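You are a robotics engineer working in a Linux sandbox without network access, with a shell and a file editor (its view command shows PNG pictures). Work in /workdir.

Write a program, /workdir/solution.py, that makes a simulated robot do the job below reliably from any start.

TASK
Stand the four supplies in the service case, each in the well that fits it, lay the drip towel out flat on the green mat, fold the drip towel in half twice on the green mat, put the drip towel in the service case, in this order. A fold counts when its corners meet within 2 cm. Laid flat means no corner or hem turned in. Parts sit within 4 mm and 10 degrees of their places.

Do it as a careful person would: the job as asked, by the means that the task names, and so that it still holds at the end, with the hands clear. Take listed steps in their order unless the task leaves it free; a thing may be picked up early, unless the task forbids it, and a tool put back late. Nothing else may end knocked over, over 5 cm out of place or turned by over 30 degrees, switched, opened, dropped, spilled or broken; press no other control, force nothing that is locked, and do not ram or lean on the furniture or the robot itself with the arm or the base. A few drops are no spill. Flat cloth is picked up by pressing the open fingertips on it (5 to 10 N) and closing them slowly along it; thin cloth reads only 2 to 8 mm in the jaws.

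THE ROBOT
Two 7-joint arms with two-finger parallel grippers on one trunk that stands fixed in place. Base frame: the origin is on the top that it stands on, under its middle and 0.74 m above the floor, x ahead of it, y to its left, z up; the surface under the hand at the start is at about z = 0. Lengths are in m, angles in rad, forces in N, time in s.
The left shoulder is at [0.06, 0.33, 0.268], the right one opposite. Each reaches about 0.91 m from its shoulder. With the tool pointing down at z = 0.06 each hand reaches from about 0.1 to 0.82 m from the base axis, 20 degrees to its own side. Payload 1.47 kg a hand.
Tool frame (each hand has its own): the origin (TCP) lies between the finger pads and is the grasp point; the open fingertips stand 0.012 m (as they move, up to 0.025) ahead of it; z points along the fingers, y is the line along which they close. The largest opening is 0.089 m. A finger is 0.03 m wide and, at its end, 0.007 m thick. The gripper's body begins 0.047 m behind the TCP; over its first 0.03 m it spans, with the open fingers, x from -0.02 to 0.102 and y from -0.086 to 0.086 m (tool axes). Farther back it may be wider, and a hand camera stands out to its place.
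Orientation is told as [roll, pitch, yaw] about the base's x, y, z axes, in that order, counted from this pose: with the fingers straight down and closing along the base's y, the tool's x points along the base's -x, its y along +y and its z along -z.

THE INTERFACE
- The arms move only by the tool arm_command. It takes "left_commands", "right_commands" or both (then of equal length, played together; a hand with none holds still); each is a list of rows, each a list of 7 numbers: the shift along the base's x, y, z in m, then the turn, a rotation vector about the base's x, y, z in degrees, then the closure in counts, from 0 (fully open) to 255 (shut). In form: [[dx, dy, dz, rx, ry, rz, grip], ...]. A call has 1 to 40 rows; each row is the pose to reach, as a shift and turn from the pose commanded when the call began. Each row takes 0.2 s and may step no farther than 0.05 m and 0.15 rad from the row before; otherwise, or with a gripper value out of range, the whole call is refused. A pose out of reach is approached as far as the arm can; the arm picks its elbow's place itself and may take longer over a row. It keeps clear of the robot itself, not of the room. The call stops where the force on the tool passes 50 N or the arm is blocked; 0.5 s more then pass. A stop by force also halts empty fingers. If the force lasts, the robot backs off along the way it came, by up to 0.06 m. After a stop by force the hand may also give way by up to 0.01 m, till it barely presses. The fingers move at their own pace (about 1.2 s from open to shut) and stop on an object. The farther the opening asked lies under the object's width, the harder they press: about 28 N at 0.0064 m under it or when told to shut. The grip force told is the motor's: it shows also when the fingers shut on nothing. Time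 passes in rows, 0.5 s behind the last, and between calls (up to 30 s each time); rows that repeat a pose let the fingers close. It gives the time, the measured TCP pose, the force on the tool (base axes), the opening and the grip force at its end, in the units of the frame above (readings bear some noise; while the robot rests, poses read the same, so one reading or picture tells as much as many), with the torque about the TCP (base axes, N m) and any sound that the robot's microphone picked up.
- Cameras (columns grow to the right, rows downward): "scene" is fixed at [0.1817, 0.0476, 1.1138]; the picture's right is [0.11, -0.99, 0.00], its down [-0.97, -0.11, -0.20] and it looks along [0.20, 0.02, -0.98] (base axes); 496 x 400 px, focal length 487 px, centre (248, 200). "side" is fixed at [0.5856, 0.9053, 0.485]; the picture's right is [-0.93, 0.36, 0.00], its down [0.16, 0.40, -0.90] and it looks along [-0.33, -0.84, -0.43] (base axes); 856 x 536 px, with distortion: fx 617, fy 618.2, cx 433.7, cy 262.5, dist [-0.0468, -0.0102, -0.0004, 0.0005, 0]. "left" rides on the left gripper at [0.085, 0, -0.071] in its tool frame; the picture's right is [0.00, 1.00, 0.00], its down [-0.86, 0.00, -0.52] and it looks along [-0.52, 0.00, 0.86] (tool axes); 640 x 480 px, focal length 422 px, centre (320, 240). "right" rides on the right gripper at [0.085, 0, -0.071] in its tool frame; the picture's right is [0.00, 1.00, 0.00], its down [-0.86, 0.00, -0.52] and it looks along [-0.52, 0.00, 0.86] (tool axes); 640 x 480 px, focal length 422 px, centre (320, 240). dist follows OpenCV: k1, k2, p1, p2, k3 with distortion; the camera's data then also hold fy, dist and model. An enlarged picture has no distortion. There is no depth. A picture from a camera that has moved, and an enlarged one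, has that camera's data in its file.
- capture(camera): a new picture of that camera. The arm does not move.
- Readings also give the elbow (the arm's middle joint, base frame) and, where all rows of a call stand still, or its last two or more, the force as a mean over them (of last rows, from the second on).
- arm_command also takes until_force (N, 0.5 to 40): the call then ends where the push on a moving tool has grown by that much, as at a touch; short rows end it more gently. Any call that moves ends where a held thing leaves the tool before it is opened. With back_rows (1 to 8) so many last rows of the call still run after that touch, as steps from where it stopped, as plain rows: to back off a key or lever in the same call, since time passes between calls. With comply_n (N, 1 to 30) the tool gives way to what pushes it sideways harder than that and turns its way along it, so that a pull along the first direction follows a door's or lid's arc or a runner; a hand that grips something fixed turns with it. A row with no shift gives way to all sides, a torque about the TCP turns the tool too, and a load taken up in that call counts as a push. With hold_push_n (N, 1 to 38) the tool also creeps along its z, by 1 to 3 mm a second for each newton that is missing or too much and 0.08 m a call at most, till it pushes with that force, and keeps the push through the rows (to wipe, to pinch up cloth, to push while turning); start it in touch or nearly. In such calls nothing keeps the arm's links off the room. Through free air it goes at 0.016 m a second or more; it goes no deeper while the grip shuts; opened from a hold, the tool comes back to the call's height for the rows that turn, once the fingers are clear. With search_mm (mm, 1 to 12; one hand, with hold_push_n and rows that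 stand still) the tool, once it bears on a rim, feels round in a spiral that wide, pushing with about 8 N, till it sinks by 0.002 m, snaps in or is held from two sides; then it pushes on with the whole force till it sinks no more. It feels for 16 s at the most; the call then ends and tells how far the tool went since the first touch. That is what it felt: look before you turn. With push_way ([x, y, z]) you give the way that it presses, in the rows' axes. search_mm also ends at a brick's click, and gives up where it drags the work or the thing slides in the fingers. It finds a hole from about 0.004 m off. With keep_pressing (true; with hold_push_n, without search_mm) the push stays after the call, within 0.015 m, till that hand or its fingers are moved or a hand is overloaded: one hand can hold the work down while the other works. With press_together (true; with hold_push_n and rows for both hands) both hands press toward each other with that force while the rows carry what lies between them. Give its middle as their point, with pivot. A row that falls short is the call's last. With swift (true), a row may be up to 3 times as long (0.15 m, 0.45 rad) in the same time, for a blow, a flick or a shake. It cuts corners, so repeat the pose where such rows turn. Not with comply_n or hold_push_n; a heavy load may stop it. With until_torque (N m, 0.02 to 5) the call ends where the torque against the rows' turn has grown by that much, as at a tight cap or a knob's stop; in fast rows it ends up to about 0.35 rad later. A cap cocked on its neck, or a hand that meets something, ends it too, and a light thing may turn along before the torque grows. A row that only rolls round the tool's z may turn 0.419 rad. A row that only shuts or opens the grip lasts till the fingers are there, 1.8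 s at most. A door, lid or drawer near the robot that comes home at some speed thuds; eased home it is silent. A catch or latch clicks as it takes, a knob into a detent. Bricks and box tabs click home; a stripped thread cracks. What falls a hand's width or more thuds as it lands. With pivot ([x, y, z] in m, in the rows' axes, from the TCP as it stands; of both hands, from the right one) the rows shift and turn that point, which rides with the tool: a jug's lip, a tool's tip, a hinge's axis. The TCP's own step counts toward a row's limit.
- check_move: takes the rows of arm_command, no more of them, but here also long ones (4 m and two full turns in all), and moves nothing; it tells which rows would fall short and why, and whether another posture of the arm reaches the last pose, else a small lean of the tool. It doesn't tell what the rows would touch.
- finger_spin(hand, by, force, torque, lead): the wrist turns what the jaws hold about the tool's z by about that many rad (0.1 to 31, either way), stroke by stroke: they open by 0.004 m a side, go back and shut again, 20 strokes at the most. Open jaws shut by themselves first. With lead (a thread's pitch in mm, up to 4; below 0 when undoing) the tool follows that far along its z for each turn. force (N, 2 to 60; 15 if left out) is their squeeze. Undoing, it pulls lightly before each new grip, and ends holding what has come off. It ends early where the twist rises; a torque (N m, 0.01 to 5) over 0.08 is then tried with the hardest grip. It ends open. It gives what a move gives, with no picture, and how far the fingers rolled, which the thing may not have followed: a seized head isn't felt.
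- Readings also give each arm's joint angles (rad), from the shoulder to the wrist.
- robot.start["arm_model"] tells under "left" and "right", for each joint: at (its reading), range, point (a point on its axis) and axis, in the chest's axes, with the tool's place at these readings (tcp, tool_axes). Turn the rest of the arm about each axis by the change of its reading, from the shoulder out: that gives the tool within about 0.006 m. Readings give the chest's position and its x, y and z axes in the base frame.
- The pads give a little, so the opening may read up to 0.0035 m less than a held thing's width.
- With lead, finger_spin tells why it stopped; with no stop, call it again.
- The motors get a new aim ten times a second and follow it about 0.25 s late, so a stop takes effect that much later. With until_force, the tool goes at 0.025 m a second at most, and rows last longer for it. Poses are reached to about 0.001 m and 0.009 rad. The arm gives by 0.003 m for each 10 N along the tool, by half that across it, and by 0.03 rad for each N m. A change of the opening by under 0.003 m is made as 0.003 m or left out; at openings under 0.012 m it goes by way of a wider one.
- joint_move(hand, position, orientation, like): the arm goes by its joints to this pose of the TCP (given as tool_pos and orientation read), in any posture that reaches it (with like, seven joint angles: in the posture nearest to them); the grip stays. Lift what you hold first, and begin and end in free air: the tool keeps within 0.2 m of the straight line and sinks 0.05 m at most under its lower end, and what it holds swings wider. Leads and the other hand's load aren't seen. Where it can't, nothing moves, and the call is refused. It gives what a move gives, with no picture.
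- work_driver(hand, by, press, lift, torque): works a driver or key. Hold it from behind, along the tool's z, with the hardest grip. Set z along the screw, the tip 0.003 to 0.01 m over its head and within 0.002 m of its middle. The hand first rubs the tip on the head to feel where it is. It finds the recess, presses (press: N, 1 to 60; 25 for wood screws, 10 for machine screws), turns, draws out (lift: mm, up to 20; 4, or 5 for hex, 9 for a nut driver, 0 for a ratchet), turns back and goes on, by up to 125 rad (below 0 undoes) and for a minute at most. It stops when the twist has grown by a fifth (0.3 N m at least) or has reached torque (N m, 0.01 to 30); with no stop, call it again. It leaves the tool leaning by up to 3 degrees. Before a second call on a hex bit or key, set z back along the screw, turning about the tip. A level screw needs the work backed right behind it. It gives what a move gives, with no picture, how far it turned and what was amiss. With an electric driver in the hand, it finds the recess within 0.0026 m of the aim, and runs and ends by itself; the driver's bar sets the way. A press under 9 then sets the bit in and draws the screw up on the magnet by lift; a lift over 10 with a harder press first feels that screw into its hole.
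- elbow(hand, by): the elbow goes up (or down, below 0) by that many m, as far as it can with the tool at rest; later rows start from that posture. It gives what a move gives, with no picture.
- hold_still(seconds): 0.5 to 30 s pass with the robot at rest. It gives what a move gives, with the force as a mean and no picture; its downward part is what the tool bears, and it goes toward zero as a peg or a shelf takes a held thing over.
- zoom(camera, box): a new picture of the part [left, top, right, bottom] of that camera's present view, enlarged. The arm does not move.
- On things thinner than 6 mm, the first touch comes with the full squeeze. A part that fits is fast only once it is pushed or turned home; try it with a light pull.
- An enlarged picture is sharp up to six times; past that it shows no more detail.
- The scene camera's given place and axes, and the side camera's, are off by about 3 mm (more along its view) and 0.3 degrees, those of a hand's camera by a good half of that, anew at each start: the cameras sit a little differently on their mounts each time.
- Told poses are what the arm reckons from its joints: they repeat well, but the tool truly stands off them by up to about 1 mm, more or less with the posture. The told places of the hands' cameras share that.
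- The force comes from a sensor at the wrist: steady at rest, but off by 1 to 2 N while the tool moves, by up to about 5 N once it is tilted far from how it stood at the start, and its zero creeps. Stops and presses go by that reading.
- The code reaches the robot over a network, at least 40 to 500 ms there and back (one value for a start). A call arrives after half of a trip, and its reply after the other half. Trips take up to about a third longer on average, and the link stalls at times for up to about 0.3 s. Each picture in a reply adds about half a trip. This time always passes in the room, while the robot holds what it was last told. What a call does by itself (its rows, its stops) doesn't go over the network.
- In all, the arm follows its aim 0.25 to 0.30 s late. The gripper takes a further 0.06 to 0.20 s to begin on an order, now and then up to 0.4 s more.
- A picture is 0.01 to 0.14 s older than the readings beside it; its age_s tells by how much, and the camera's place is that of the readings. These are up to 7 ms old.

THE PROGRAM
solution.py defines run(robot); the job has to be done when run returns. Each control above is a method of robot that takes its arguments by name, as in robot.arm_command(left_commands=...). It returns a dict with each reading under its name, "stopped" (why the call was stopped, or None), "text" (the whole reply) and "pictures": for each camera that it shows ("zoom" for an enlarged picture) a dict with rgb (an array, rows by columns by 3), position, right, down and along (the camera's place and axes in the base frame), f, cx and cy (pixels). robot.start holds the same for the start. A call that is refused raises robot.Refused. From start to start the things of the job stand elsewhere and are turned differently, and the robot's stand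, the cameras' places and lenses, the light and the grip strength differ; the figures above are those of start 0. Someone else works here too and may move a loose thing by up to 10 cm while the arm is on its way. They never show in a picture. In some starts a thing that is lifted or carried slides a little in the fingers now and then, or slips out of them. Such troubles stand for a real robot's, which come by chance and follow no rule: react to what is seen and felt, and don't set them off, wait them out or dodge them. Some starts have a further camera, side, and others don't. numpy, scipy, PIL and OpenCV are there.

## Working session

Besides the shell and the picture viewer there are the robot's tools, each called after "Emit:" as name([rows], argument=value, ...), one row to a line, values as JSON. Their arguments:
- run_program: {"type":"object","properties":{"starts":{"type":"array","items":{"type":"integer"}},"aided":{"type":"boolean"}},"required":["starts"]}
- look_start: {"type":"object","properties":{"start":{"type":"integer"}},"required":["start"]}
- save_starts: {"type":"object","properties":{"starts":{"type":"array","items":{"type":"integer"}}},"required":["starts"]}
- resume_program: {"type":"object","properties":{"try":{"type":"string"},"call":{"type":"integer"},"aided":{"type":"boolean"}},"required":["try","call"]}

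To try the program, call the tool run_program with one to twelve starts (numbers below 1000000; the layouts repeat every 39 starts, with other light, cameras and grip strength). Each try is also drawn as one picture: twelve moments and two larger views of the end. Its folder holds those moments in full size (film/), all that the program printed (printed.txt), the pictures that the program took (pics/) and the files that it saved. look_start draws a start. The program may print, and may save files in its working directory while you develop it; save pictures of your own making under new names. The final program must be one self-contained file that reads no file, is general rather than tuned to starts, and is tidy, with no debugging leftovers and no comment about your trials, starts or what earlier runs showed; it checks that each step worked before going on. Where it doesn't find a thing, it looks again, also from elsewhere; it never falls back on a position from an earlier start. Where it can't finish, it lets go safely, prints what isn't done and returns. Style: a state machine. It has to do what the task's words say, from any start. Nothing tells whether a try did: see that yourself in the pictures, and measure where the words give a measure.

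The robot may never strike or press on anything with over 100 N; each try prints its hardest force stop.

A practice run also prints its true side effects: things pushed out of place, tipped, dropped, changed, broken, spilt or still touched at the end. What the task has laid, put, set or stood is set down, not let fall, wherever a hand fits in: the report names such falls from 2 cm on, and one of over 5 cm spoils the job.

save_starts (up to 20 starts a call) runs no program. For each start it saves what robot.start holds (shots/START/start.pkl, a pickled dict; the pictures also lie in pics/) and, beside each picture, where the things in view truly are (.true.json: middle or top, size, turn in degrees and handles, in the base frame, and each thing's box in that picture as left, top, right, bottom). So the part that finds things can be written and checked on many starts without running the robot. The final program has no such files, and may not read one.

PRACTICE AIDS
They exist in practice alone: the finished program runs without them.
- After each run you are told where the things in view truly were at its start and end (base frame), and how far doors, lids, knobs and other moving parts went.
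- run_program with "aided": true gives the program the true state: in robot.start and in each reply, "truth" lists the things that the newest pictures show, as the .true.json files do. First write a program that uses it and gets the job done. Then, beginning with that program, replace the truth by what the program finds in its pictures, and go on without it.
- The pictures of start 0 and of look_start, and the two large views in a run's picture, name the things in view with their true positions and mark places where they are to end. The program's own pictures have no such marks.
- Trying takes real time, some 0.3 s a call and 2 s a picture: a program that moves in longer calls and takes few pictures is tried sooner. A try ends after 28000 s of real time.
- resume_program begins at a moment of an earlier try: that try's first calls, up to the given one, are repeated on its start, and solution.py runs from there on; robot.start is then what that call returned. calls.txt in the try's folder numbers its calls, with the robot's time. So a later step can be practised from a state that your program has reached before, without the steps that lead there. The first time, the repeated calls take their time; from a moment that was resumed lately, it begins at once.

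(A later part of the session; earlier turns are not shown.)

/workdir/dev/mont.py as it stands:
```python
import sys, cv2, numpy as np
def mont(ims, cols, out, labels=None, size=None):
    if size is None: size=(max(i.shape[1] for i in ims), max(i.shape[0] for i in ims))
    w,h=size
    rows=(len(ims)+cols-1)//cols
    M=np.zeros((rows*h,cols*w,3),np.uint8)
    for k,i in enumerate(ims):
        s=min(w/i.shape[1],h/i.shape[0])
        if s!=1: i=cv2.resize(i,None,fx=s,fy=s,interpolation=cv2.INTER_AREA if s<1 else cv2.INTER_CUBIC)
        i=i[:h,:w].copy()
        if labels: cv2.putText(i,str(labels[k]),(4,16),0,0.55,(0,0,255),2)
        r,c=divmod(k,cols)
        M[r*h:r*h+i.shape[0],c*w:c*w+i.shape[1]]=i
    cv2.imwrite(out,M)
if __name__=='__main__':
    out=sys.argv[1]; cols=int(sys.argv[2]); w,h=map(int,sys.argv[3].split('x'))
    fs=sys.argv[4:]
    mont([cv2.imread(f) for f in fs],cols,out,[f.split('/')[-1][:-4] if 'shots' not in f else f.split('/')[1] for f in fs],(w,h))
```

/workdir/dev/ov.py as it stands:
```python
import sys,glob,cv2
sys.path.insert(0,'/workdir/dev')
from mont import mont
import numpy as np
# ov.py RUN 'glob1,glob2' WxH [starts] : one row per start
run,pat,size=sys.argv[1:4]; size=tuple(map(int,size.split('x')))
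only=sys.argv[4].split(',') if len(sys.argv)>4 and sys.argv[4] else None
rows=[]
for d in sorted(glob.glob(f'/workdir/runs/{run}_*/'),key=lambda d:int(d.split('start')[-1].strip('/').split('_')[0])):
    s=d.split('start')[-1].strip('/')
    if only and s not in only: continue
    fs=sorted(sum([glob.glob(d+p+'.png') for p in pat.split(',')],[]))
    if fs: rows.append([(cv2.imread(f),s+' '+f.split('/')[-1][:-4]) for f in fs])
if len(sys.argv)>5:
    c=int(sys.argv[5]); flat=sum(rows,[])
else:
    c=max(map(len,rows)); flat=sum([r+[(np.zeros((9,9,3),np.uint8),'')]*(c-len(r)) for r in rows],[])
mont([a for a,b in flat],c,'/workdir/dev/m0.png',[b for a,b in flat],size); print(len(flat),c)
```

Emit:
run_program(starts=[0,1,2,3,4,5,6,13,16,20,26,36], aided=true)

```text
start 0: the program ran to its end; ended at 356 s after 141 calls; force stops 0; side effects: none; picture: runs/009_start0/film.png
truly, at the start (base frame, m): service case middle [0.318, 0.353, 0.015], turned -75.0 degrees; inhibitor bottle middle [0.541, 0.398, 0.04], turned 104.0 degrees; dye dropper middle [0.529, 0.448, 0.036], turned 104.0 degrees; test strip tub middle [0.568, 0.288, 0.032], turned 104.0 degrees; power bridge middle [0.555, 0.343, 0.024], turned 154.0 degrees; drip towel middle [0.413, -0.248, 0.019], its own corners [[0.484, -0.247, 0.001], [0.403, -0.164, 0.001], [0.355, -0.176, 0.001], [0.382, -0.396, 0.002]], 29% lying open; green mat top [0.37, 0.015, 0.0], turned -90.0 degrees; service case top [0.342, 0.359, 0.004], turned -75.0 degrees; brown supply tray middle [0.548, 0.371, 0.005], turned 104.0 degrees; fan nut middle [0.488, 0.52, 0.012], turned -90.0 degrees; fan nut middle [0.446, 0.52, 0.012], turned -90.0 degrees; fan nut middle [0.404, 0.52, 0.012], turned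 -90.0 degrees; fan nut middle [0.362, 0.52, 0.012], turned -90.0 degrees; finger guard middle [0.51, 0.645, 0.008], turned 95.0 degrees; fan hub middle [0.298, 0.52, 0.014], turned 90.0 degrees; radiator fan middle [0.345, 0.635, 0.013], turned 94.0 degrees
truly, at the end (base frame, m): service case middle [0.318, 0.353, 0.015], turned -75.0 degrees; inhibitor bottle middle [0.541, 0.398, 0.04], turned 104.0 degrees; dye dropper middle [0.529, 0.448, 0.036], turned 104.0 degrees; test strip tub middle [0.568, 0.288, 0.032], turned 104.0 degrees; power bridge middle [0.555, 0.343, 0.024], turned 154.0 degrees; drip towel middle [0.39, -0.003, 0.001], its own corners [[0.55, 0.151, 0.01], [0.243, 0.144, 0.009], [0.238, -0.158, 0.001], [0.519, -0.131, 0.001]], 99% lying open; green mat top [0.37, 0.015, 0.0], turned -90.0 degrees; service case top [0.342, 0.359, 0.004], turned -75.0 degrees

start 1: the program ran to its end; ended at 306 s after 141 calls; force stops 0; side effects: none; picture: runs/009_start1/film.png
truly, at the start (base frame, m): service case middle [0.297, 0.148, 0.015], turned 117.0 degrees; inhibitor bottle middle [0.552, 0.167, 0.04], turned 99.0 degrees; dye dropper middle [0.545, 0.218, 0.036], turned 99.0 degrees; test strip tub middle [0.569, 0.055, 0.032], turned 99.0 degrees; power bridge middle [0.561, 0.112, 0.024], turned 149.0 degrees; drip towel middle [0.468, -0.461, 0.019], its own corners [[0.523, -0.518, 0.003], [0.503, -0.407, 0.001], [0.443, -0.357, 0.003], [0.333, -0.539, 0.001]], 28% lying open; green mat top [0.37, -0.185, 0.0], turned -90.0 degrees; service case top [0.275, 0.137, 0.004], turned 117.0 degrees; brown supply tray middle [0.557, 0.139, 0.005], turned 99.0 degrees; fan nut middle [0.362, 0.32, 0.012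], turned -90.0 degrees; fan nut middle [0.404, 0.32, 0.012], turned -90.0 degrees; fan nut middle [0.446, 0.32, 0.012], turned -90.0 degrees; fan hub middle [0.298, 0.32, 0.014], turned 90.0 degrees; fan nut middle [0.488, 0.32, 0.012], turned -90.0 degrees
truly, at the end (base frame, m): service case middle [0.297, 0.148, 0.015], turned 117.0 degrees; inhibitor bottle middle [0.552, 0.167, 0.04], turned 99.0 degrees; dye dropper middle [0.545, 0.218, 0.036], turned 99.0 degrees; test strip tub middle [0.569, 0.055, 0.032], turned 99.0 degrees; power bridge middle [0.561, 0.112, 0.024], turned 149.0 degrees; drip towel middle [0.395, -0.213, 0.002], its own corners [[0.536, -0.043, 0.001], [0.542, -0.348, 0.001], [0.288, -0.378, 0.011], [0.286, -0.071, 0.003]], 88% lying open; green mat top [0.37, -0.185, 0.0], turned -90.0 degrees; service case top [0.275, 0.137, 0.004], turned 117.0 degrees

start 2: the program ran to its end; ended at 253 s after 142 calls; force stops 0; side effects: none; picture: runs/009_start2/film.png
truly, at the start (base frame, m): service case middle [0.29, 0.319, 0.015], turned 76.0 degrees; inhibitor bottle middle [0.55, 0.309, 0.04], turned 96.0 degrees; dye dropper middle [0.544, 0.361, 0.036], turned 96.0 degrees; test strip tub middle [0.561, 0.197, 0.032], turned 96.0 degrees; power bridge middle [0.555, 0.253, 0.024], turned 146.0 degrees; drip towel middle [0.427, -0.332, 0.018], its own corners [[0.493, -0.332, 0.001], [0.421, -0.263, 0.001], [0.376, -0.252, 0.001], [0.389, -0.46, 0.002]], 27% lying open; green mat top [0.37, -0.035, 0.0], turned -90.0 degrees; service case top [0.266, 0.325, 0.004], turned 76.0 degrees; brown supply tray middle [0.552, 0.281, 0.005], turned 96.0 degrees; fan nut middle [0.446, 0.47, 0.012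], turned -90.0 degrees; fan nut middle [0.404, 0.47, 0.012], turned -90.0 degrees; fan nut middle [0.488, 0.47, 0.012], turned -90.0 degrees; fan nut middle [0.362, 0.47, 0.012], turned -90.0 degrees; fan hub middle [0.298, 0.47, 0.014], turned 90.0 degrees; radiator fan middle [0.345, 0.585, 0.013], turned 94.0 degrees; finger guard middle [0.51, 0.595, 0.008], turned 95.0 degrees
truly, at the end (base frame, m): service case middle [0.29, 0.319, 0.015], turned 76.0 degrees; inhibitor bottle middle [0.55, 0.309, 0.04], turned 96.0 degrees; dye dropper middle [0.544, 0.361, 0.036], turned 96.0 degrees; test strip tub middle [0.561, 0.197, 0.032], turned 96.0 degrees; power bridge middle [0.555, 0.253, 0.024], turned 146.0 degrees; drip towel middle [0.448, -0.046, 0.003], its own corners [[0.542, 0.109, 0.002], [0.547, -0.196, 0.001], [0.301, -0.207, 0.003], [0.313, 0.107, 0.016]], 85% lying open; green mat top [0.37, -0.035, 0.0], turned -90.0 degrees; service case top [0.266, 0.325, 0.004], turned 76.0 degrees

start 3: the program ran to its end; ended at 277 s after 142 calls; force stops 0; side effects: none; picture: runs/009_start3/film.png
truly, at the start (base frame, m): service case middle [0.355, 0.29, 0.015], turned 90.0 degrees; inhibitor bottle middle [0.544, 0.329, 0.04], turned 87.0 degrees; dye dropper middle [0.548, 0.38, 0.036], turned 87.0 degrees; test strip tub middle [0.538, 0.216, 0.032], turned 87.0 degrees; power bridge middle [0.541, 0.273, 0.024], turned 137.0 degrees; drip towel middle [0.438, -0.34, 0.019], its own corners [[0.513, -0.349, 0.001], [0.444, -0.267, 0.001], [0.37, -0.248, 0.001], [0.362, -0.46, 0.001]], 28% lying open; green mat top [0.37, -0.035, 0.0], turned -90.0 degrees; service case top [0.331, 0.29, 0.004], turned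 90.0 degrees; brown supply tray middle [0.543, 0.301, 0.005], turned 87.0 degrees; fan nut middle [0.446, 0.47, 0.012], turned -90.0 degrees; fan nut middle [0.488, 0.47, 0.012], turned -90.0 degrees; fan nut middle [0.404, 0.47, 0.012], turned -90.0 degrees; fan nut middle [0.362, 0.47, 0.012], turned -90.0 degrees; fan hub middle [0.298, 0.47, 0.014], turned 90.0 degrees; radiator fan middle [0.345, 0.585, 0.013], turned 94.0 degrees; finger guard middle [0.51, 0.595, 0.008], turned 95.0 degrees
truly, at the end (base frame, m): service case middle [0.355, 0.29, 0.015], turned 90.0 degrees; inhibitor bottle middle [0.544, 0.329, 0.04], turned 87.0 degrees; dye dropper middle [0.548, 0.38, 0.036], turned 87.0 degrees; test strip tub middle [0.538, 0.216, 0.032], turned 87.0 degrees; power bridge middle [0.541, 0.273, 0.024], turned 137.0 degrees; drip towel middle [0.338, -0.02, 0.003], its own corners [[0.51, -0.148, 0.001], [0.444, 0.149, 0.008], [0.249, 0.118, 0.007], [0.29, -0.171, 0.002]], 79% lying open; green mat top [0.37, -0.035, 0.0], turned -90.0 degrees; service case top [0.331, 0.29, 0.004], turned 90.0 degrees

start 4: the program ran to its end; ended at 321 s after 133 calls; force stops 1, the hardest at 58 N; side effects: none; picture: runs/009_start4/film.png
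truly, at the start (base frame, m): service case middle [0.332, 0.338, 0.015], turned -152.0 degrees; inhibitor bottle middle [0.541, 0.366, 0.04], turned 95.0 degrees; dye dropper middle [0.536, 0.418, 0.036], turned 95.0 degrees; test strip tub middle [0.55, 0.253, 0.032], turned 95.0 degrees; power bridge middle [0.546, 0.31, 0.024], turned 145.0 degrees; drip towel middle [0.405, -0.298, 0.02], its own corners [[0.458, -0.345, 0.001], [0.438, -0.245, 0.001], [0.395, -0.196, 0.001], [0.272, -0.372, 0.001]], 27% lying open; green mat top [0.37, 0.015, 0.0], turned -90.0 degrees; service case top [0.343, 0.316, 0.004], turned -152.0 degrees; brown supply tray middle [0.543, 0.338, 0.005], turned 95.0 degrees; fan nut middle [0.404, 0.52, 0.012], turned -90.0 degrees; fan nut middle [0.446, 0.52, 0.012], turned -90.0 degrees; fan nut middle [0.362, 0.52, 0.012], turned -90.0 degrees; fan nut middle [0.488, 0.52, 0.012], turned -90.0 degrees; fan hub middle [0.298, 0.52, 0.014], turned 90.0 degrees; radiator fan middle [0.345, 0.635, 0.013], turned 94.0 degrees
truly, at the end (base frame, m): service case middle [0.332, 0.338, 0.015], turned -152.0 degrees; inhibitor bottle middle [0.541, 0.366, 0.04], turned 95.0 degrees; dye dropper middle [0.536, 0.418, 0.036], turned 95.0 degrees; test strip tub middle [0.55, 0.253, 0.032], turned 95.0 degrees; power bridge middle [0.546, 0.31, 0.024], turned 145.0 degrees; drip towel middle [0.279, -0.048, 0.009], its own corners [[0.242, 0.152, 0.037], [0.342, -0.094, 0.008], [0.268, -0.227, 0.016], [0.345, -0.063, 0.001]], 35% lying open; green mat top [0.37, 0.015, 0.0], turned -90.0 degrees; service case top [0.343, 0.316, 0.004], turned -152.0 degrees

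start 5: the program ran to its end; ended at 266 s after 131 calls; force stops 0; side effects: none; picture: runs/009_start5/film.png
truly, at the start (base frame, m): service case middle [0.355, 0.39, 0.015], turned 90.0 degrees; inhibitor bottle middle [0.565, 0.437, 0.04], turned 92.0 degrees; dye dropper middle [0.563, 0.489, 0.036], turned 92.0 degrees; test strip tub middle [0.569, 0.324, 0.032], turned 92.0 degrees; power bridge middle [0.567, 0.381, 0.024], turned 142.0 degrees; drip towel middle [0.423, -0.249, 0.018], its own corners [[0.495, -0.252, 0.001], [0.419, -0.181, 0.001], [0.374, -0.168, 0.001], [0.338, -0.386, 0.001]], 30% lying open; green mat top [0.37, 0.065, 0.0], turned -90.0 degrees; service case top [0.331, 0.39, 0.004], turned 90.0 degrees; brown supply tray middle [0.566, 0.409, 0.005], turned 92.0 degrees; fan nut middle [0.362, 0.57, 0.012], turned -90.0 degrees; fan nut middle [0.404, 0.57, 0.012], turned -90.0 degrees; fan hub middle [0.298, 0.57, 0.014], turned 90.0 degrees; fan nut middle [0.446, 0.57, 0.012], turned -90.0 degrees; fan nut middle [0.488, 0.57, 0.012], turned -90.0 degrees
truly, at the end (base frame, m): service case middle [0.355, 0.39, 0.015], turned 90.0 degrees; inhibitor bottle middle [0.565, 0.437, 0.04], turned 92.0 degrees; dye dropper middle [0.563, 0.489, 0.036], turned 92.0 degrees; test strip tub middle [0.569, 0.324, 0.032], turned 92.0 degrees; power bridge middle [0.567, 0.381, 0.024], turned 142.0 degrees; drip towel middle [0.454, -0.106, 0.008], its own corners [[0.45, -0.1, 0.001], [0.236, -0.108, 0.006], [0.479, -0.116, 0.002], [0.619, -0.09, -0.032]], 61% lying open; green mat top [0.37, 0.065, 0.0], turned -90.0 degrees; service case top [0.331, 0.39, 0.004], turned 90.0 degrees

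start 6: the program ran to its end; ended at 307 s after 148 calls; force stops 0; side effects: none; picture: runs/009_start6/film.png
truly, at the start (base frame, m): service case middle [0.331, 0.337, 0.015], turned 78.0 degrees; inhibitor bottle middle [0.548, 0.366, 0.04], turned 80.0 degrees; dye dropper middle [0.557, 0.417, 0.036], turned 80.0 degrees; test strip tub middle [0.529, 0.254, 0.032], turned 80.0 degrees; power bridge middle [0.539, 0.31, 0.024], turned 130.0 degrees; drip towel middle [0.398, -0.267, 0.02], its own corners [[0.468, -0.282, 0.001], [0.403, -0.196, 0.001], [0.37, -0.17, 0.001], [0.31, -0.383, 0.004]], 28% lying open; green mat top [0.37, 0.015, 0.0], turned -90.0 degrees; service case top [0.307, 0.342, 0.004], turned 78.0 degrees; brown supply tray middle [0.543, 0.338, 0.005], turned 80.0 degrees; fan nut middle [0.404, 0.52, 0.012], turned -90.0 degrees; fan nut middle [0.362, 0.52, 0.012], turned -90.0 degrees; fan nut middle [0.446, 0.52, 0.012], turned -90.0 degrees; fan hub middle [0.298, 0.52, 0.014], turned 90.0 degrees; fan nut middle [0.488, 0.52, 0.012], turned -90.0 degrees
truly, at the end (base frame, m): service case middle [0.331, 0.337, 0.015], turned 78.0 degrees; inhibitor bottle middle [0.548, 0.366, 0.04], turned 80.0 degrees; dye dropper middle [0.557, 0.417, 0.036], turned 80.0 degrees; test strip tub middle [0.529, 0.254, 0.032], turned 80.0 degrees; power bridge middle [0.539, 0.31, 0.024], turned 130.0 degrees; drip towel middle [0.361, 0.013, 0.003], its own corners [[0.274, -0.158, 0.003], [0.275, 0.148, 0.006], [0.456, 0.187, 0.001], [0.489, -0.126, 0.001]], 76% lying open; green mat top [0.37, 0.015, 0.0], turned -90.0 degrees; service case top [0.307, 0.342, 0.004], turned 78.0 degrees

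start 13: the program ran to its end; ended at 246 s after 126 calls; force stops 0; side effects: none; picture: runs/009_start13/film.png
truly, at the start (base frame, m): service case middle [0.306, 0.233, 0.015], turned -42.0 degrees; inhibitor bottle middle [0.517, 0.286, 0.04], turned 92.0 degrees; dye dropper middle [0.515, 0.338, 0.036], turned 92.0 degrees; test strip tub middle [0.522, 0.173, 0.032], turned 92.0 degrees; power bridge middle [0.52, 0.23, 0.024], turned 142.0 degrees; drip towel middle [0.485, -0.406, 0.02], its own corners [[0.554, -0.45, 0.001], [0.522, -0.35, 0.001], [0.476, -0.311, 0.001], [0.343, -0.461, 0.001]], 24% lying open; green mat top [0.37, -0.085, 0.0], turned -90.0 degrees; service case top [0.322, 0.251, 0.004], turned -42.0 degrees; brown supply tray middle [0.518, 0.258, 0.005], turned 92.0 degrees; fan nut middle [0.362, 0.42, 0.012], turned -90.0 degrees; fan nut middle [0.404, 0.42, 0.012], turned -90.0 degrees
truly, at the end (base frame, m): service case middle [0.306, 0.233, 0.015], turned -42.0 degrees; inhibitor bottle middle [0.517, 0.286, 0.04], turned 92.0 degrees; dye dropper middle [0.515, 0.338, 0.036], turned 92.0 degrees; test strip tub middle [0.522, 0.173, 0.032], turned 92.0 degrees; power bridge middle [0.52, 0.23, 0.024], turned 142.0 degrees; drip towel middle [0.603, 0.037, 0.004], its own corners [[0.621, 0.172, -0.017], [0.55, -0.01, 0.011], [0.616, 0.052, -0.084], [0.628, -0.046, 0.008]], 19% lying open; green mat top [0.37, -0.085, 0.0], turned -90.0 degrees; service case top [0.322, 0.251, 0.004], turned -42.0 degrees

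start 16: the program ran to its end; ended at 234 s after 127 calls; force stops 0; side effects: none; picture: runs/009_start16/film.png
truly, at the start (base frame, m): service case middle [0.355, 0.24, 0.015], turned 90.0 degrees; inhibitor bottle middle [0.527, 0.298, 0.04], turned 90.0 degrees; dye dropper middle [0.527, 0.35, 0.036], turned 90.0 degrees; test strip tub middle [0.528, 0.185, 0.032], turned 90.0 degrees; power bridge middle [0.528, 0.242, 0.024], turned 140.0 degrees; drip towel middle [0.427, -0.384, 0.018], its own corners [[0.483, -0.433, 0.003], [0.479, -0.313, 0.001], [0.444, -0.293, 0.001], [0.278, -0.435, 0.001]], 27% lying open; green mat top [0.37, -0.085, 0.0], turned -90.0 degrees; service case top [0.331, 0.24, 0.004], turned 90.0 degrees; brown supply tray middle [0.528, 0.27, 0.005], turned 90.0 degrees; fan nut middle [0.446, 0.42, 0.012], turned -90.0 degrees; fan nut middle [0.488, 0.42, 0.012], turned -90.0 degrees; fan nut middle [0.404, 0.42, 0.012], turned -90.0 degrees; fan nut middle [0.362, 0.42, 0.012], turned -90.0 degrees; fan hub middle [0.298, 0.42, 0.014], turned 90.0 degrees; radiator fan middle [0.345, 0.535, 0.013], turned 94.0 degrees; finger guard middle [0.51, 0.545, 0.008], turned 95.0 degrees
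truly, at the end (base frame, m): service case middle [0.355, 0.24, 0.015], turned 90.0 degrees; inhibitor bottle middle [0.527, 0.298, 0.04], turned 90.0 degrees; dye dropper middle [0.527, 0.35, 0.036], turned 90.0 degrees; test strip tub middle [0.528, 0.185, 0.032], turned 90.0 degrees; power bridge middle [0.528, 0.242, 0.024], turned 140.0 degrees; drip towel middle [0.422, -0.132, 0.002], its own corners [[0.261, -0.275, 0.009], [0.534, -0.294, 0.001], [0.553, 0.014, 0.001], [0.277, 0.031, 0.002]], 92% lying open; green mat top [0.37, -0.085, 0.0], turned -90.0 degrees; service case top [0.331, 0.24, 0.004], turned 90.0 degrees; brown supply tray middle [0.528, 0.27, 0.005], turned 90.0 degrees; fan nut middle [0.488, 0.42, 0.012], turned -90.0 degrees; fan nut middle [0.446, 0.42, 0.012], turned -90.0 degrees

start 20: the program ran to its end; ended at 289 s after 148 calls; force stops 0; side effects: none; picture: runs/009_start20/film.png
truly, at the start (base frame, m): service case middle [0.305, 0.39, 0.015], turned 90.0 degrees; inhibitor bottle middle [0.515, 0.445, 0.04], turned 94.0 degrees; dye dropper middle [0.511, 0.496, 0.036], turned 94.0 degrees; test strip tub middle [0.523, 0.332, 0.032], turned 94.0 degrees; power bridge middle [0.519, 0.389, 0.024], turned 144.0 degrees; drip towel middle [0.386, -0.212, 0.02], its own corners [[0.445, -0.252, 0.001], [0.422, -0.15, 0.001], [0.391, -0.121, 0.001], [0.248, -0.287, 0.001]], 28% lying open; green mat top [0.32, 0.065, 0.0], turned -90.0 degrees; service case top [0.281, 0.39, 0.004], turned 90.0 degrees; brown supply tray middle [0.517, 0.417, 0.005], turned 94.0 degrees; fan nut middle [0.438, 0.57, 0.012], turned -90.0 degrees; fan nut middle [0.396, 0.57, 0.012], turned -90.0 degrees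; fan nut middle [0.354, 0.57, 0.012], turned -90.0 degrees; fan nut middle [0.312, 0.57, 0.012], turned -90.0 degrees; finger guard middle [0.46, 0.695, 0.008], turned 95.0 degrees; fan hub middle [0.248, 0.57, 0.014], turned 90.0 degrees; radiator fan middle [0.295, 0.685, 0.013], turned 94.0 degrees
truly, at the end (base frame, m): service case middle [0.305, 0.39, 0.015], turned 90.0 degrees; inhibitor bottle middle [0.515, 0.445, 0.04], turned 94.0 degrees; dye dropper middle [0.511, 0.496, 0.036], turned 94.0 degrees; test strip tub middle [0.523, 0.332, 0.032], turned 94.0 degrees; power bridge middle [0.519, 0.389, 0.024], turned 144.0 degrees; drip towel middle [0.314, 0.055, 0.003], its own corners [[0.184, -0.119, 0.013], [0.468, -0.056, 0.016], [0.418, 0.227, 0.001], [0.161, 0.178, 0.024]], 90% lying open; green mat top [0.32, 0.065, 0.0], turned -90.0 degrees; service case top [0.281, 0.39, 0.004], turned 90.0 degrees

start 26: the program ran to its end; ended at 342 s after 144 calls; force stops 0; side effects: none; picture: runs/009_start26/film.png
truly, at the start (base frame, m): service case middle [0.266, 0.156, 0.015], turned 101.0 degrees; inhibitor bottle middle [0.507, 0.196, 0.04], turned 90.0 degrees; dye dropper middle [0.507, 0.248, 0.036], turned 90.0 degrees; test strip tub middle [0.507, 0.083, 0.032], turned 90.0 degrees; power bridge middle [0.507, 0.14, 0.024], turned 140.0 degrees; drip towel middle [0.431, -0.493, 0.019], its own corners [[0.491, -0.537, 0.001], [0.455, -0.426, 0.001], [0.402, -0.398, 0.001], [0.347, -0.609, 0.002]], 27% lying open; green mat top [0.37, -0.185, 0.0], turned -90.0 degrees; service case top [0.242, 0.151, 0.004], turned 101.0 degrees; brown supply tray middle [0.507, 0.168, 0.005], turned 90.0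 degrees; fan nut middle [0.362, 0.32, 0.012], turned -90.0 degrees; fan nut middle [0.404, 0.32, 0.012], turned -90.0 degrees; fan nut middle [0.446, 0.32, 0.012], turned -90.0 degrees; fan hub middle [0.298, 0.32, 0.014], turned 90.0 degrees; fan nut middle [0.488, 0.32, 0.012], turned -90.0 degrees; radiator fan middle [0.345, 0.435, 0.013], turned 94.0 degrees
truly, at the end (base frame, m): service case middle [0.266, 0.156, 0.015], turned 101.0 degrees; inhibitor bottle middle [0.507, 0.196, 0.04], turned 90.0 degrees; dye dropper middle [0.507, 0.248, 0.036], turned 90.0 degrees; test strip tub middle [0.507, 0.083, 0.032], turned 90.0 degrees; power bridge middle [0.507, 0.14, 0.024], turned 140.0 degrees; drip towel middle [0.391, -0.225, 0.01], its own corners [[0.411, -0.077, 0.014], [0.438, -0.296, 0.019], [0.431, -0.389, 0.001], [0.451, -0.287, 0.017]], 33% lying open; green mat top [0.37, -0.185, 0.0], turned -90.0 degrees; service case top [0.242, 0.151, 0.004], turned 101.0 degrees; brown supply tray middle [0.507, 0.168, 0.005], turned 90.0 degrees

start 36: the program ran to its end; ended at 334 s after 143 calls; force stops 0; side effects: none; picture: runs/009_start36/film.png
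truly, at the start (base frame, m): service case middle [0.319, 0.396, 0.015], turned 84.0 degrees; inhibitor bottle middle [0.534, 0.413, 0.04], turned 106.0 degrees; dye dropper middle [0.519, 0.463, 0.036], turned 106.0 degrees; test strip tub middle [0.565, 0.305, 0.032], turned 106.0 degrees; power bridge middle [0.549, 0.359, 0.024], turned 156.0 degrees; drip towel middle [0.389, -0.239, 0.019], its own corners [[0.458, -0.285, 0.001], [0.424, -0.178, 0.001], [0.374, -0.142, 0.001], [0.241, -0.301, 0.001]], 28% lying open; green mat top [0.37, 0.065, 0.0], turned -90.0 degrees; service case top [0.295, 0.399, 0.004], turned 84.0 degrees; brown supply tray middle [0.541, 0.386, 0.005], turned 106.0 degrees; fan nut middle [0.404, 0.57, 0.012], turned -90.0 degrees; fan nut middle [0.362, 0.57, 0.012], turned -90.0 degrees; fan nut middle [0.446, 0.57, 0.012], turned -90.0 degrees; fan nut middle [0.488, 0.57, 0.012], turned -90.0 degrees; fan hub middle [0.298, 0.57, 0.014], turned 90.0 degrees; radiator fan middle [0.345, 0.685, 0.013], turned 94.0 degrees
truly, at the end (base frame, m): service case middle [0.319, 0.396, 0.015], turned 84.0 degrees; inhibitor bottle middle [0.534, 0.413, 0.04], turned 106.0 degrees; dye dropper middle [0.519, 0.463, 0.036], turned 106.0 degrees; test strip tub middle [0.565, 0.305, 0.032], turned 106.0 degrees; power bridge middle [0.549, 0.359, 0.024], turned 156.0 degrees; drip towel middle [0.302, -0.004, 0.005], its own corners [[0.303, -0.204, 0.027], [0.443, 0.052, 0.014], [0.264, 0.203, 0.021], [0.364, -0.059, 0.016]], 54% lying open; green mat top [0.37, 0.065, 0.0], turned -90.0 degrees; service case top [0.295, 0.399, 0.004], turned 84.0 degrees
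```

```bash
cd /workdir; python3 dev/ov.py 009 'o?' 200x150; grep -h PINCH runs/009*/log.txt | sed 's/PINCH //' | python3 -c "
import sys,json
R=[json.loads(l) for l in sys.stdin]
for r in sorted(R,key=lambda r:(r['diag'],r['d'],r['gap'],r['F'])): print(*[r[k] for k in 'diag d gap F w up inw lat S i h'.split()],end=' | ')
"; echo; grep -h SETBACK runs/009*/log.txt | sort | uniq -c; grep -o 'STOP.*\|REFUSED.*\|leant.*\|out of reach.*' runs/009*/log.txt | cut -c1-200
```

```text
120 10
0 0.008 0.006 7.0 0.0 -0.065 -0.018 -0.007 1 3 right | 0 0.008 0.006 10.0 0.0 -0.058 -0.015 0.007 1 6 right | 0 0.008 0.006 10.0 0.0024 -0.031 0.0 -0.008 1 6 left | 0 0.008 0.006 10.0 0.0003 -0.063 -0.004 0.007 16 5 right | 0 0.008 0.006 10.0 0.0 -0.063 0.021 -0.012 2 7 left | 0 0.008 0.006 10.0 0.0 -0.063 -0.016 -0.007 5 3 right | 0 0.008 0.025 7.0 0.0 -0.065 -0.016 0.01 3 8 right | 0 0.014 0.006 4.0 0.0024 -0.025 -0.001 -0.01 1 4 left | 0 0.014 0.006 4.0 0.0015 -0.014 -0.001 0.014 26 6 right | 0 0.014 0.006 4.0 0.0008 -0.052 -0.001 0.009 26 7 right | 0 0.014 0.006 4.0 0.002 -0.011 -0.0 -0.005 3 6 left | 0 0.014 0.006 7.0 0.0 -0.064 0.014 -0.016 2 5 left | 0 0.014 0.006 7.0 0.0009 -0.065 -0.02 0.011 5 8 left | 0 0.014 0.006 10.0 0.0 -0.064 0.017 0.013 2 7 right | 0 0.014 0.025 4.0 0.0 -0.065 -0.01 0.014 1 4 right | 0 0.014 0.025 7.0 0.0019 -0.022 0.0 0.015 0 7 left | 0 0.014 0.025 7.0 0.0 -0.057 -0.013 0.018 16 6 left | 0 0.014 0.025 7.0 0.0 -0.066 0.016 0.019 2 5 right | 0 0.014 0.025 10.0 0.0 -0.059 0.005 0.007 13 7 right | 0 0.014 0.025 10.0 0.0 -0.064 0.015 -0.006 2 6 left | 0 0.014 0.025 10.0 0.0 -0.06 -0.021 0.0 20 2 left | 0 0.02 0.006 7.0 0.0015 -0.012 -0.001 -0.006 16 3 left | 0 0.02 0.006 7.0 0.0031 -0.025 0.001 -0.002 20 8 left | 0 0.02 0.006 7.0 0.0024 -0.025 0.001 -0.014 20 8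 right | 0 0.02 0.006 10.0 0.0024 -0.024 -0.0 -0.008 1 7 left | 0 0.02 0.006 10.0 0.0017 -0.045 -0.023 -0.01 20 4 left | 0 0.02 0.006 10.0 0.002 -0.027 0.0 0.017 5 3 left | 0 0.02 0.025 4.0 0.0019 -0.003 -0.0 0.009 0 6 left | 0 0.02 0.025 4.0 0.0019 -0.03 -0.001 -0.01 26 7 left | 0 0.02 0.025 7.0 0.0 -0.065 -0.016 -0.004 16 6 right | 0 0.02 0.025 7.0 0.0014 -0.007 0.0 0.007 36 3 right | 0 0.02 0.025 7.0 0.002 -0.006 0.001 -0.006 5 8 right | 0 0.02 0.025 7.0 0.0023 -0.024 -0.0 0.016 6 5 right | 0 0.02 0.025 10.0 0.0019 -0.021 -0.0 -0.003 20 4 right | 0 0.02 0.025 10.0 0.0014 -0.052 -0.009 -0.0 36 4 right | 0 0.02 0.025 10.0 0.0015 -0.009 -0.001 0.01 5 2 right | 0 0.02 0.025 10.0 0.0021 -0.043 -0.006 0.007 6 7 right | 0 0.026 0.006 4.0 0.0021 -0.021 -0.02 -0.004 13 5 right | 0 0.026 0.006 4.0 0.0027 -0.011 -0.001 -0.011 26 6 left | 0 0.026 0.006 4.0 0.0024 -0.026 -0.0 0.015 3 6 right | 0 0.026 0.006 4.0 0.0024 -0.027 -0.001 -0.018 5 6 right | 0 0.026 0.006 7.0 0.0028 -0.008 -0.001 -0.004 0 7 right | 0 0.026 0.006 7.0 0.0024 -0.026 -0.001 0.015 16 3 right | 0 0.026 0.006 7.0 0.0023 -0.026 -0.0 -0.016 6 4 left | 0 0.026 0.006 7.0 0.0023 -0.04 0.004 -0.016 6 5 left | 0 0.026 0.006 10.0 0.0028 -0.014 0.0 -0.009 13 7 left | 0 0.026 0.006 10.0 0.0015 -0.044 -0.014 0.004 26 4 left | 0 0.026 0.006 10.0 0.0015 -0.012 -0.0 -0.012 5 2 left | 0 0.026 0.025 4.0 0.0016 -0.012 0.001 -0.009 13 5 left | 0 0.026 0.025 4.0 0.0 -0.066 0.005 -0.005 2 8 right | 0 0.026 0.025 4.0 0.0032 -0.026 -0.001 0.0 5 6 left | 0 0.026 0.025 7.0 0.0024 -0.016 -0.0 -0.008 3 8 left | 0 0.026 0.025 10.0 0.0023 -0.036 -0.007 -0.012 6 7 left | 0 0.034 0.006 4.0 0.0029 -0.007 -0.0 -0.0 20 7 left | 0 0.034 0.006 7.0 0.0024 -0.007 0.0 0.01 2 4 right | 0 0.034 0.006 7.0 0.0024 -0.023 0.001 -0.02 2 4 left | 0 0.034 0.006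 7.0 0.0025 -0.025 0.0 -0.015 36 3 left | 0 0.034 0.006 7.0 0.0023 -0.022 -0.001 0.021 6 4 right | 0 0.034 0.006 10.0 0.0024 -0.022 -0.001 0.02 1 7 right | 0 0.034 0.006 10.0 0.0091 -0.04 0.01 0.016 2 6 right | 0 0.034 0.006 10.0 0.0024 -0.024 -0.001 0.013 20 2 right | 0 0.034 0.025 4.0 0.0025 -0.026 -0.001 -0.019 0 6 right | 0 0.034 0.025 4.0 0.0024 -0.051 -0.0 -0.012 2 8 left | 0 0.034 0.025 4.0 0.0029 -0.024 -0.001 0.013 20 7 right | 0 0.034 0.025 7.0 0.0024 -0.02 -0.001 -0.017 1 3 left | 0 0.034 0.025 10.0 0.0044 -0.018 0.0 -0.0 16 5 left | 0 0.034 0.025 10.0 0.0027 -0.009 0.0 -0.002 26 4 right | 0 0.034 0.025 10.0 0.0025 -0.022 -0.0 0.016 36 4 left | 1 0.014 0.006 4.0 0.0019 -0.025 -0.001 -0.01 20 3 right | 1 0.014 0.006 4.0 0.0007 -0.066 -0.011 0.015 36 5 right | 1 0.014 0.006 10.0 0.0 -0.063 -0.007 0.007 0 5 right | 1 0.014 0.006 10.0 0.0027 -0.024 -0.0 -0.008 5 7 right | 1 0.014 0.025 4.0 0.0 -0.066 0.003 0.031 1 8 left | 1 0.014 0.025 4.0 0.0 -0.066 0.013 0.003 16 4 left | 1 0.014 0.025 10.0 0.0 -0.062 -0.001 -0.046 3 5 right | 1 0.02 0.006 10.0 0.0015 -0.012 -0.001 0.007 0 5 left | 1 0.02 0.006 10.0 0.0017 -0.019 -0.001 -0.003 20 5 right | 1 0.02 0.006 10.0 0.0 -0.06 -0.011 -0.024 26 3 right | 1 0.02 0.025 4.0 0.0 -0.067 -0.0 0.007 16 4 right | 1 0.02 0.025 10.0 0.0015 -0.018 -0.0 -0.0 26 3 left | 1 0.02 0.025 10.0 0.0 -0.063 -0.004 -0.024 5 7 left | 1 0.026 0.006 4.0 0.0024 -0.025 -0.001 0.001 1 8 right | 1 0.026 0.006 10.0 0.0016 -0.042 0.019 0.004 13 8 right | 1 0.026 0.006 10.0 0.0019 -0.042 -0.003 -0.026 2 3 left | 1 0.026 0.006 10.0 0.0024 -0.033 0.011 -0.005 3 7 right | 1 0.026 0.025 4.0 0.0021 -0.025 -0.001 0.009 6 8 right | 1 0.026 0.025 10.0 0.0012 -0.021 0.001 0.0 2 3 right | 1 0.032 0.006 4.0 0.0022 -0.01 0.0 0.004 36 5 left | 1 0.032 0.006 4.0 0.0023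 -0.038 -0.0 -0.003 6 8 left | 1 0.032 0.006 10.0 0.0029 -0.01 -0.0 -0.003 20 6 right | 1 0.032 0.006 10.0 0.0024 -0.026 -0.001 -0.02 20 6 left | 1 0.032 0.006 10.0 0.0019 -0.025 -0.001 -0.001 26 5 left | 1 0.032 0.006 10.0 0.0023 -0.02 -0.001 0.013 6 6 right | 1 0.032 0.025 4.0 0.0 -0.064 -0.009 0.023 20 3 left | 1 0.032 0.025 7.0 0.0025 -0.01 -0.001 0.001 0 8 left | 1 0.032 0.025 10.0 0.0024 -0.009 -0.0 0.002 20 5 left | 1 0.04 0.006 7.0 0.0019 -0.024 -0.0 0.008 0 8 right | 1 0.04 0.025 7.0 0.0 -0.058 -0.007 -0.038 1 5 right | 1 0.04 0.025 7.0 0.002 -0.011 -0.013 0.021 1 5 left | 1 0.04 0.025 10.0 0.0023 -0.007 -0.0 0.015 13 8 left | 1 0.04 0.025 10.0 0.0027 -0.024 -0.001 -0.001 26 5 right | 1 0.04 0.025 10.0 0.0024 -0.008 -0.0 0.008 3 5 left | 1 0.04 0.025 10.0 0.0024 -0.023 0.0 -0.007 3 7 left | 1 0.04 0.025 10.0 0.0023 -0.037 -0.001 0.006 6 6 left | 
      4 SETBACK no posture reaches the place
      6 SETBACK the left hand did not arrive
      5 SETBACK the right hand did not arrive
     23 SETBACK the towel is not in the fingers
      1 SETBACK the towel is not in view
runs/009_start1/log.txt:STOP stopped in row 2 (right hand): the held thing left the tool; the commanded pose is now the measured one 
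runs/009_start1/log.txt:STOP stopped in row 2 (right hand): the held thing left the tool; the commanded pose is now the measured one 
runs/009_start13/log.txt:STOP stopped in row 2 (right hand): the held thing left the tool; the commanded pose is now the measured one 
runs/009_start13/log.txt:STOP stopped in row 14 (right hand): the held thing left the tool; the commanded pose is now the measured one 
runs/009_start16/log.txt:STOP stopped in row 2 (right hand): the held thing left the tool; the commanded pose is now the measured one 
runs/009_start16/log.txt:STOP stopped in row 2 (right hand): the held thing left the tool; the commanded pose is now the measured one 
runs/009_start16/log.txt:STOP stopped in row 2 (right hand): the held thing left the tool; the commanded pose is now the measured one 
runs/009_start16/log.txt:STOP stopped (right hand): the arm was blocked (upper arm on something outside); the commanded pose is now the measured one ['the right upper arm leant on something, up to 53 
runs/009_start16/log.txt:STOP stopped (right hand): the arm was blocked; the commanded pose is now the measured one ['the right forearm leant on something, up to 44 N', 'hardest press of base, trunk o
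runs/009_start16/log.txt:STOP stopped (right hand): the arm was blocked (upper arm on something outside); the commanded pose is now the measured one ['the right upper arm leant on something, up to 53 
runs/009_start16/log.txt:leant on something, up to 15 N', 'hardest press of base, trunk or arm so far: 53 N', 'stops so far: 3']
runs/009_start16/log.txt:leant on something, up to 11 N', 'hardest press of base, trunk or arm so far: 53 N', 'stops so far: 3']
runs/009_start2/log.txt:STOP stopped in row 2 (left hand): the held thing left the tool; the commanded pose is now the measured one 
runs/009_start2/log.txt:STOP stopped in row 2 (right hand): the held thing left the tool; the commanded pose is now the measured one 
runs/009_start2/log.txt:STOP stopped in row 2 (right hand): the held thing left the tool; the commanded pose is now the measured one 
runs/009_start20/log.txt:REFUSED it found no way there; nothing moved
runs/009_start20/log.txt:STOP stopped in row 2 (left hand): the held thing left the tool; the commanded pose is now the measured one 
runs/009_start20/log.txt:STOP stopped in row 2 (left hand): the held thing left the tool; the commanded pose is now the measured one 
runs/009_start20/log.txt:STOP stopped in row 16 (left hand): the held thing left the tool; the commanded pose is now the measured one 
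runs/009_start26/log.txt:STOP stopped in row 2 (right hand): the held thing left the tool; the commanded pose is now the measured one 
runs/009_start26/log.txt:out of reach, approached as far as the arm can: row 1 (row 1: the arm can't take that pose from this posture; short by 0.0 m and 0.052 rad)"]
runs/009_start26/log.txt:STOP stopped in row 10 (right hand): the held thing left the tool; the commanded pose is now the measured one 
runs/009_start3/log.txt:STOP stopped in row 2 (right hand): the held thing left the tool; the commanded pose is now the measured one 
runs/009_start3/log.txt:out of reach, approached as far as the arm can: row 1 (row 1: the arm can't take that pose from this posture; short by 0.0 m and 0.07 rad)"]
runs/009_start36/log.txt:out of reach, approached as far as the arm can: row 2 (row 2: the arm would meet the robot's body; short by 0.019 m and 0.0 rad)"]
runs/009_start4/log.txt:STOP stopped in row 2 (right hand): the force on the tool passed its limit at 58 N (the readings are from after the stop); th ['stops so far: 1, the hardest at 58 N']
runs/009_start4/log.txt:STOP stopped in row 6 (left hand): the arm was blocked (forearm on something outside); the commanded pose is now the measured ['the left forearm leant on something, up to 49 N'
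runs/009_start5/log.txt:STOP stopped in row 2 (left hand): the held thing left the tool; the commanded pose is now the measured one 
runs/009_start5/log.txt:STOP stopped in row 2 (left hand): the held thing left the tool; the commanded pose is now the measured one 
runs/009_start5/log.txt:out of reach, approached as far as the arm can: row 2 (row 2: the arm would meet the robot's body; short by 0.021 m and 0.0 rad)"]
runs/009_start6/log.txt:out of reach, approached as far as the arm can: row 1 (row 1: the arm can't take that pose from this posture; short by 0.0 m and 0.052 rad)"]
```

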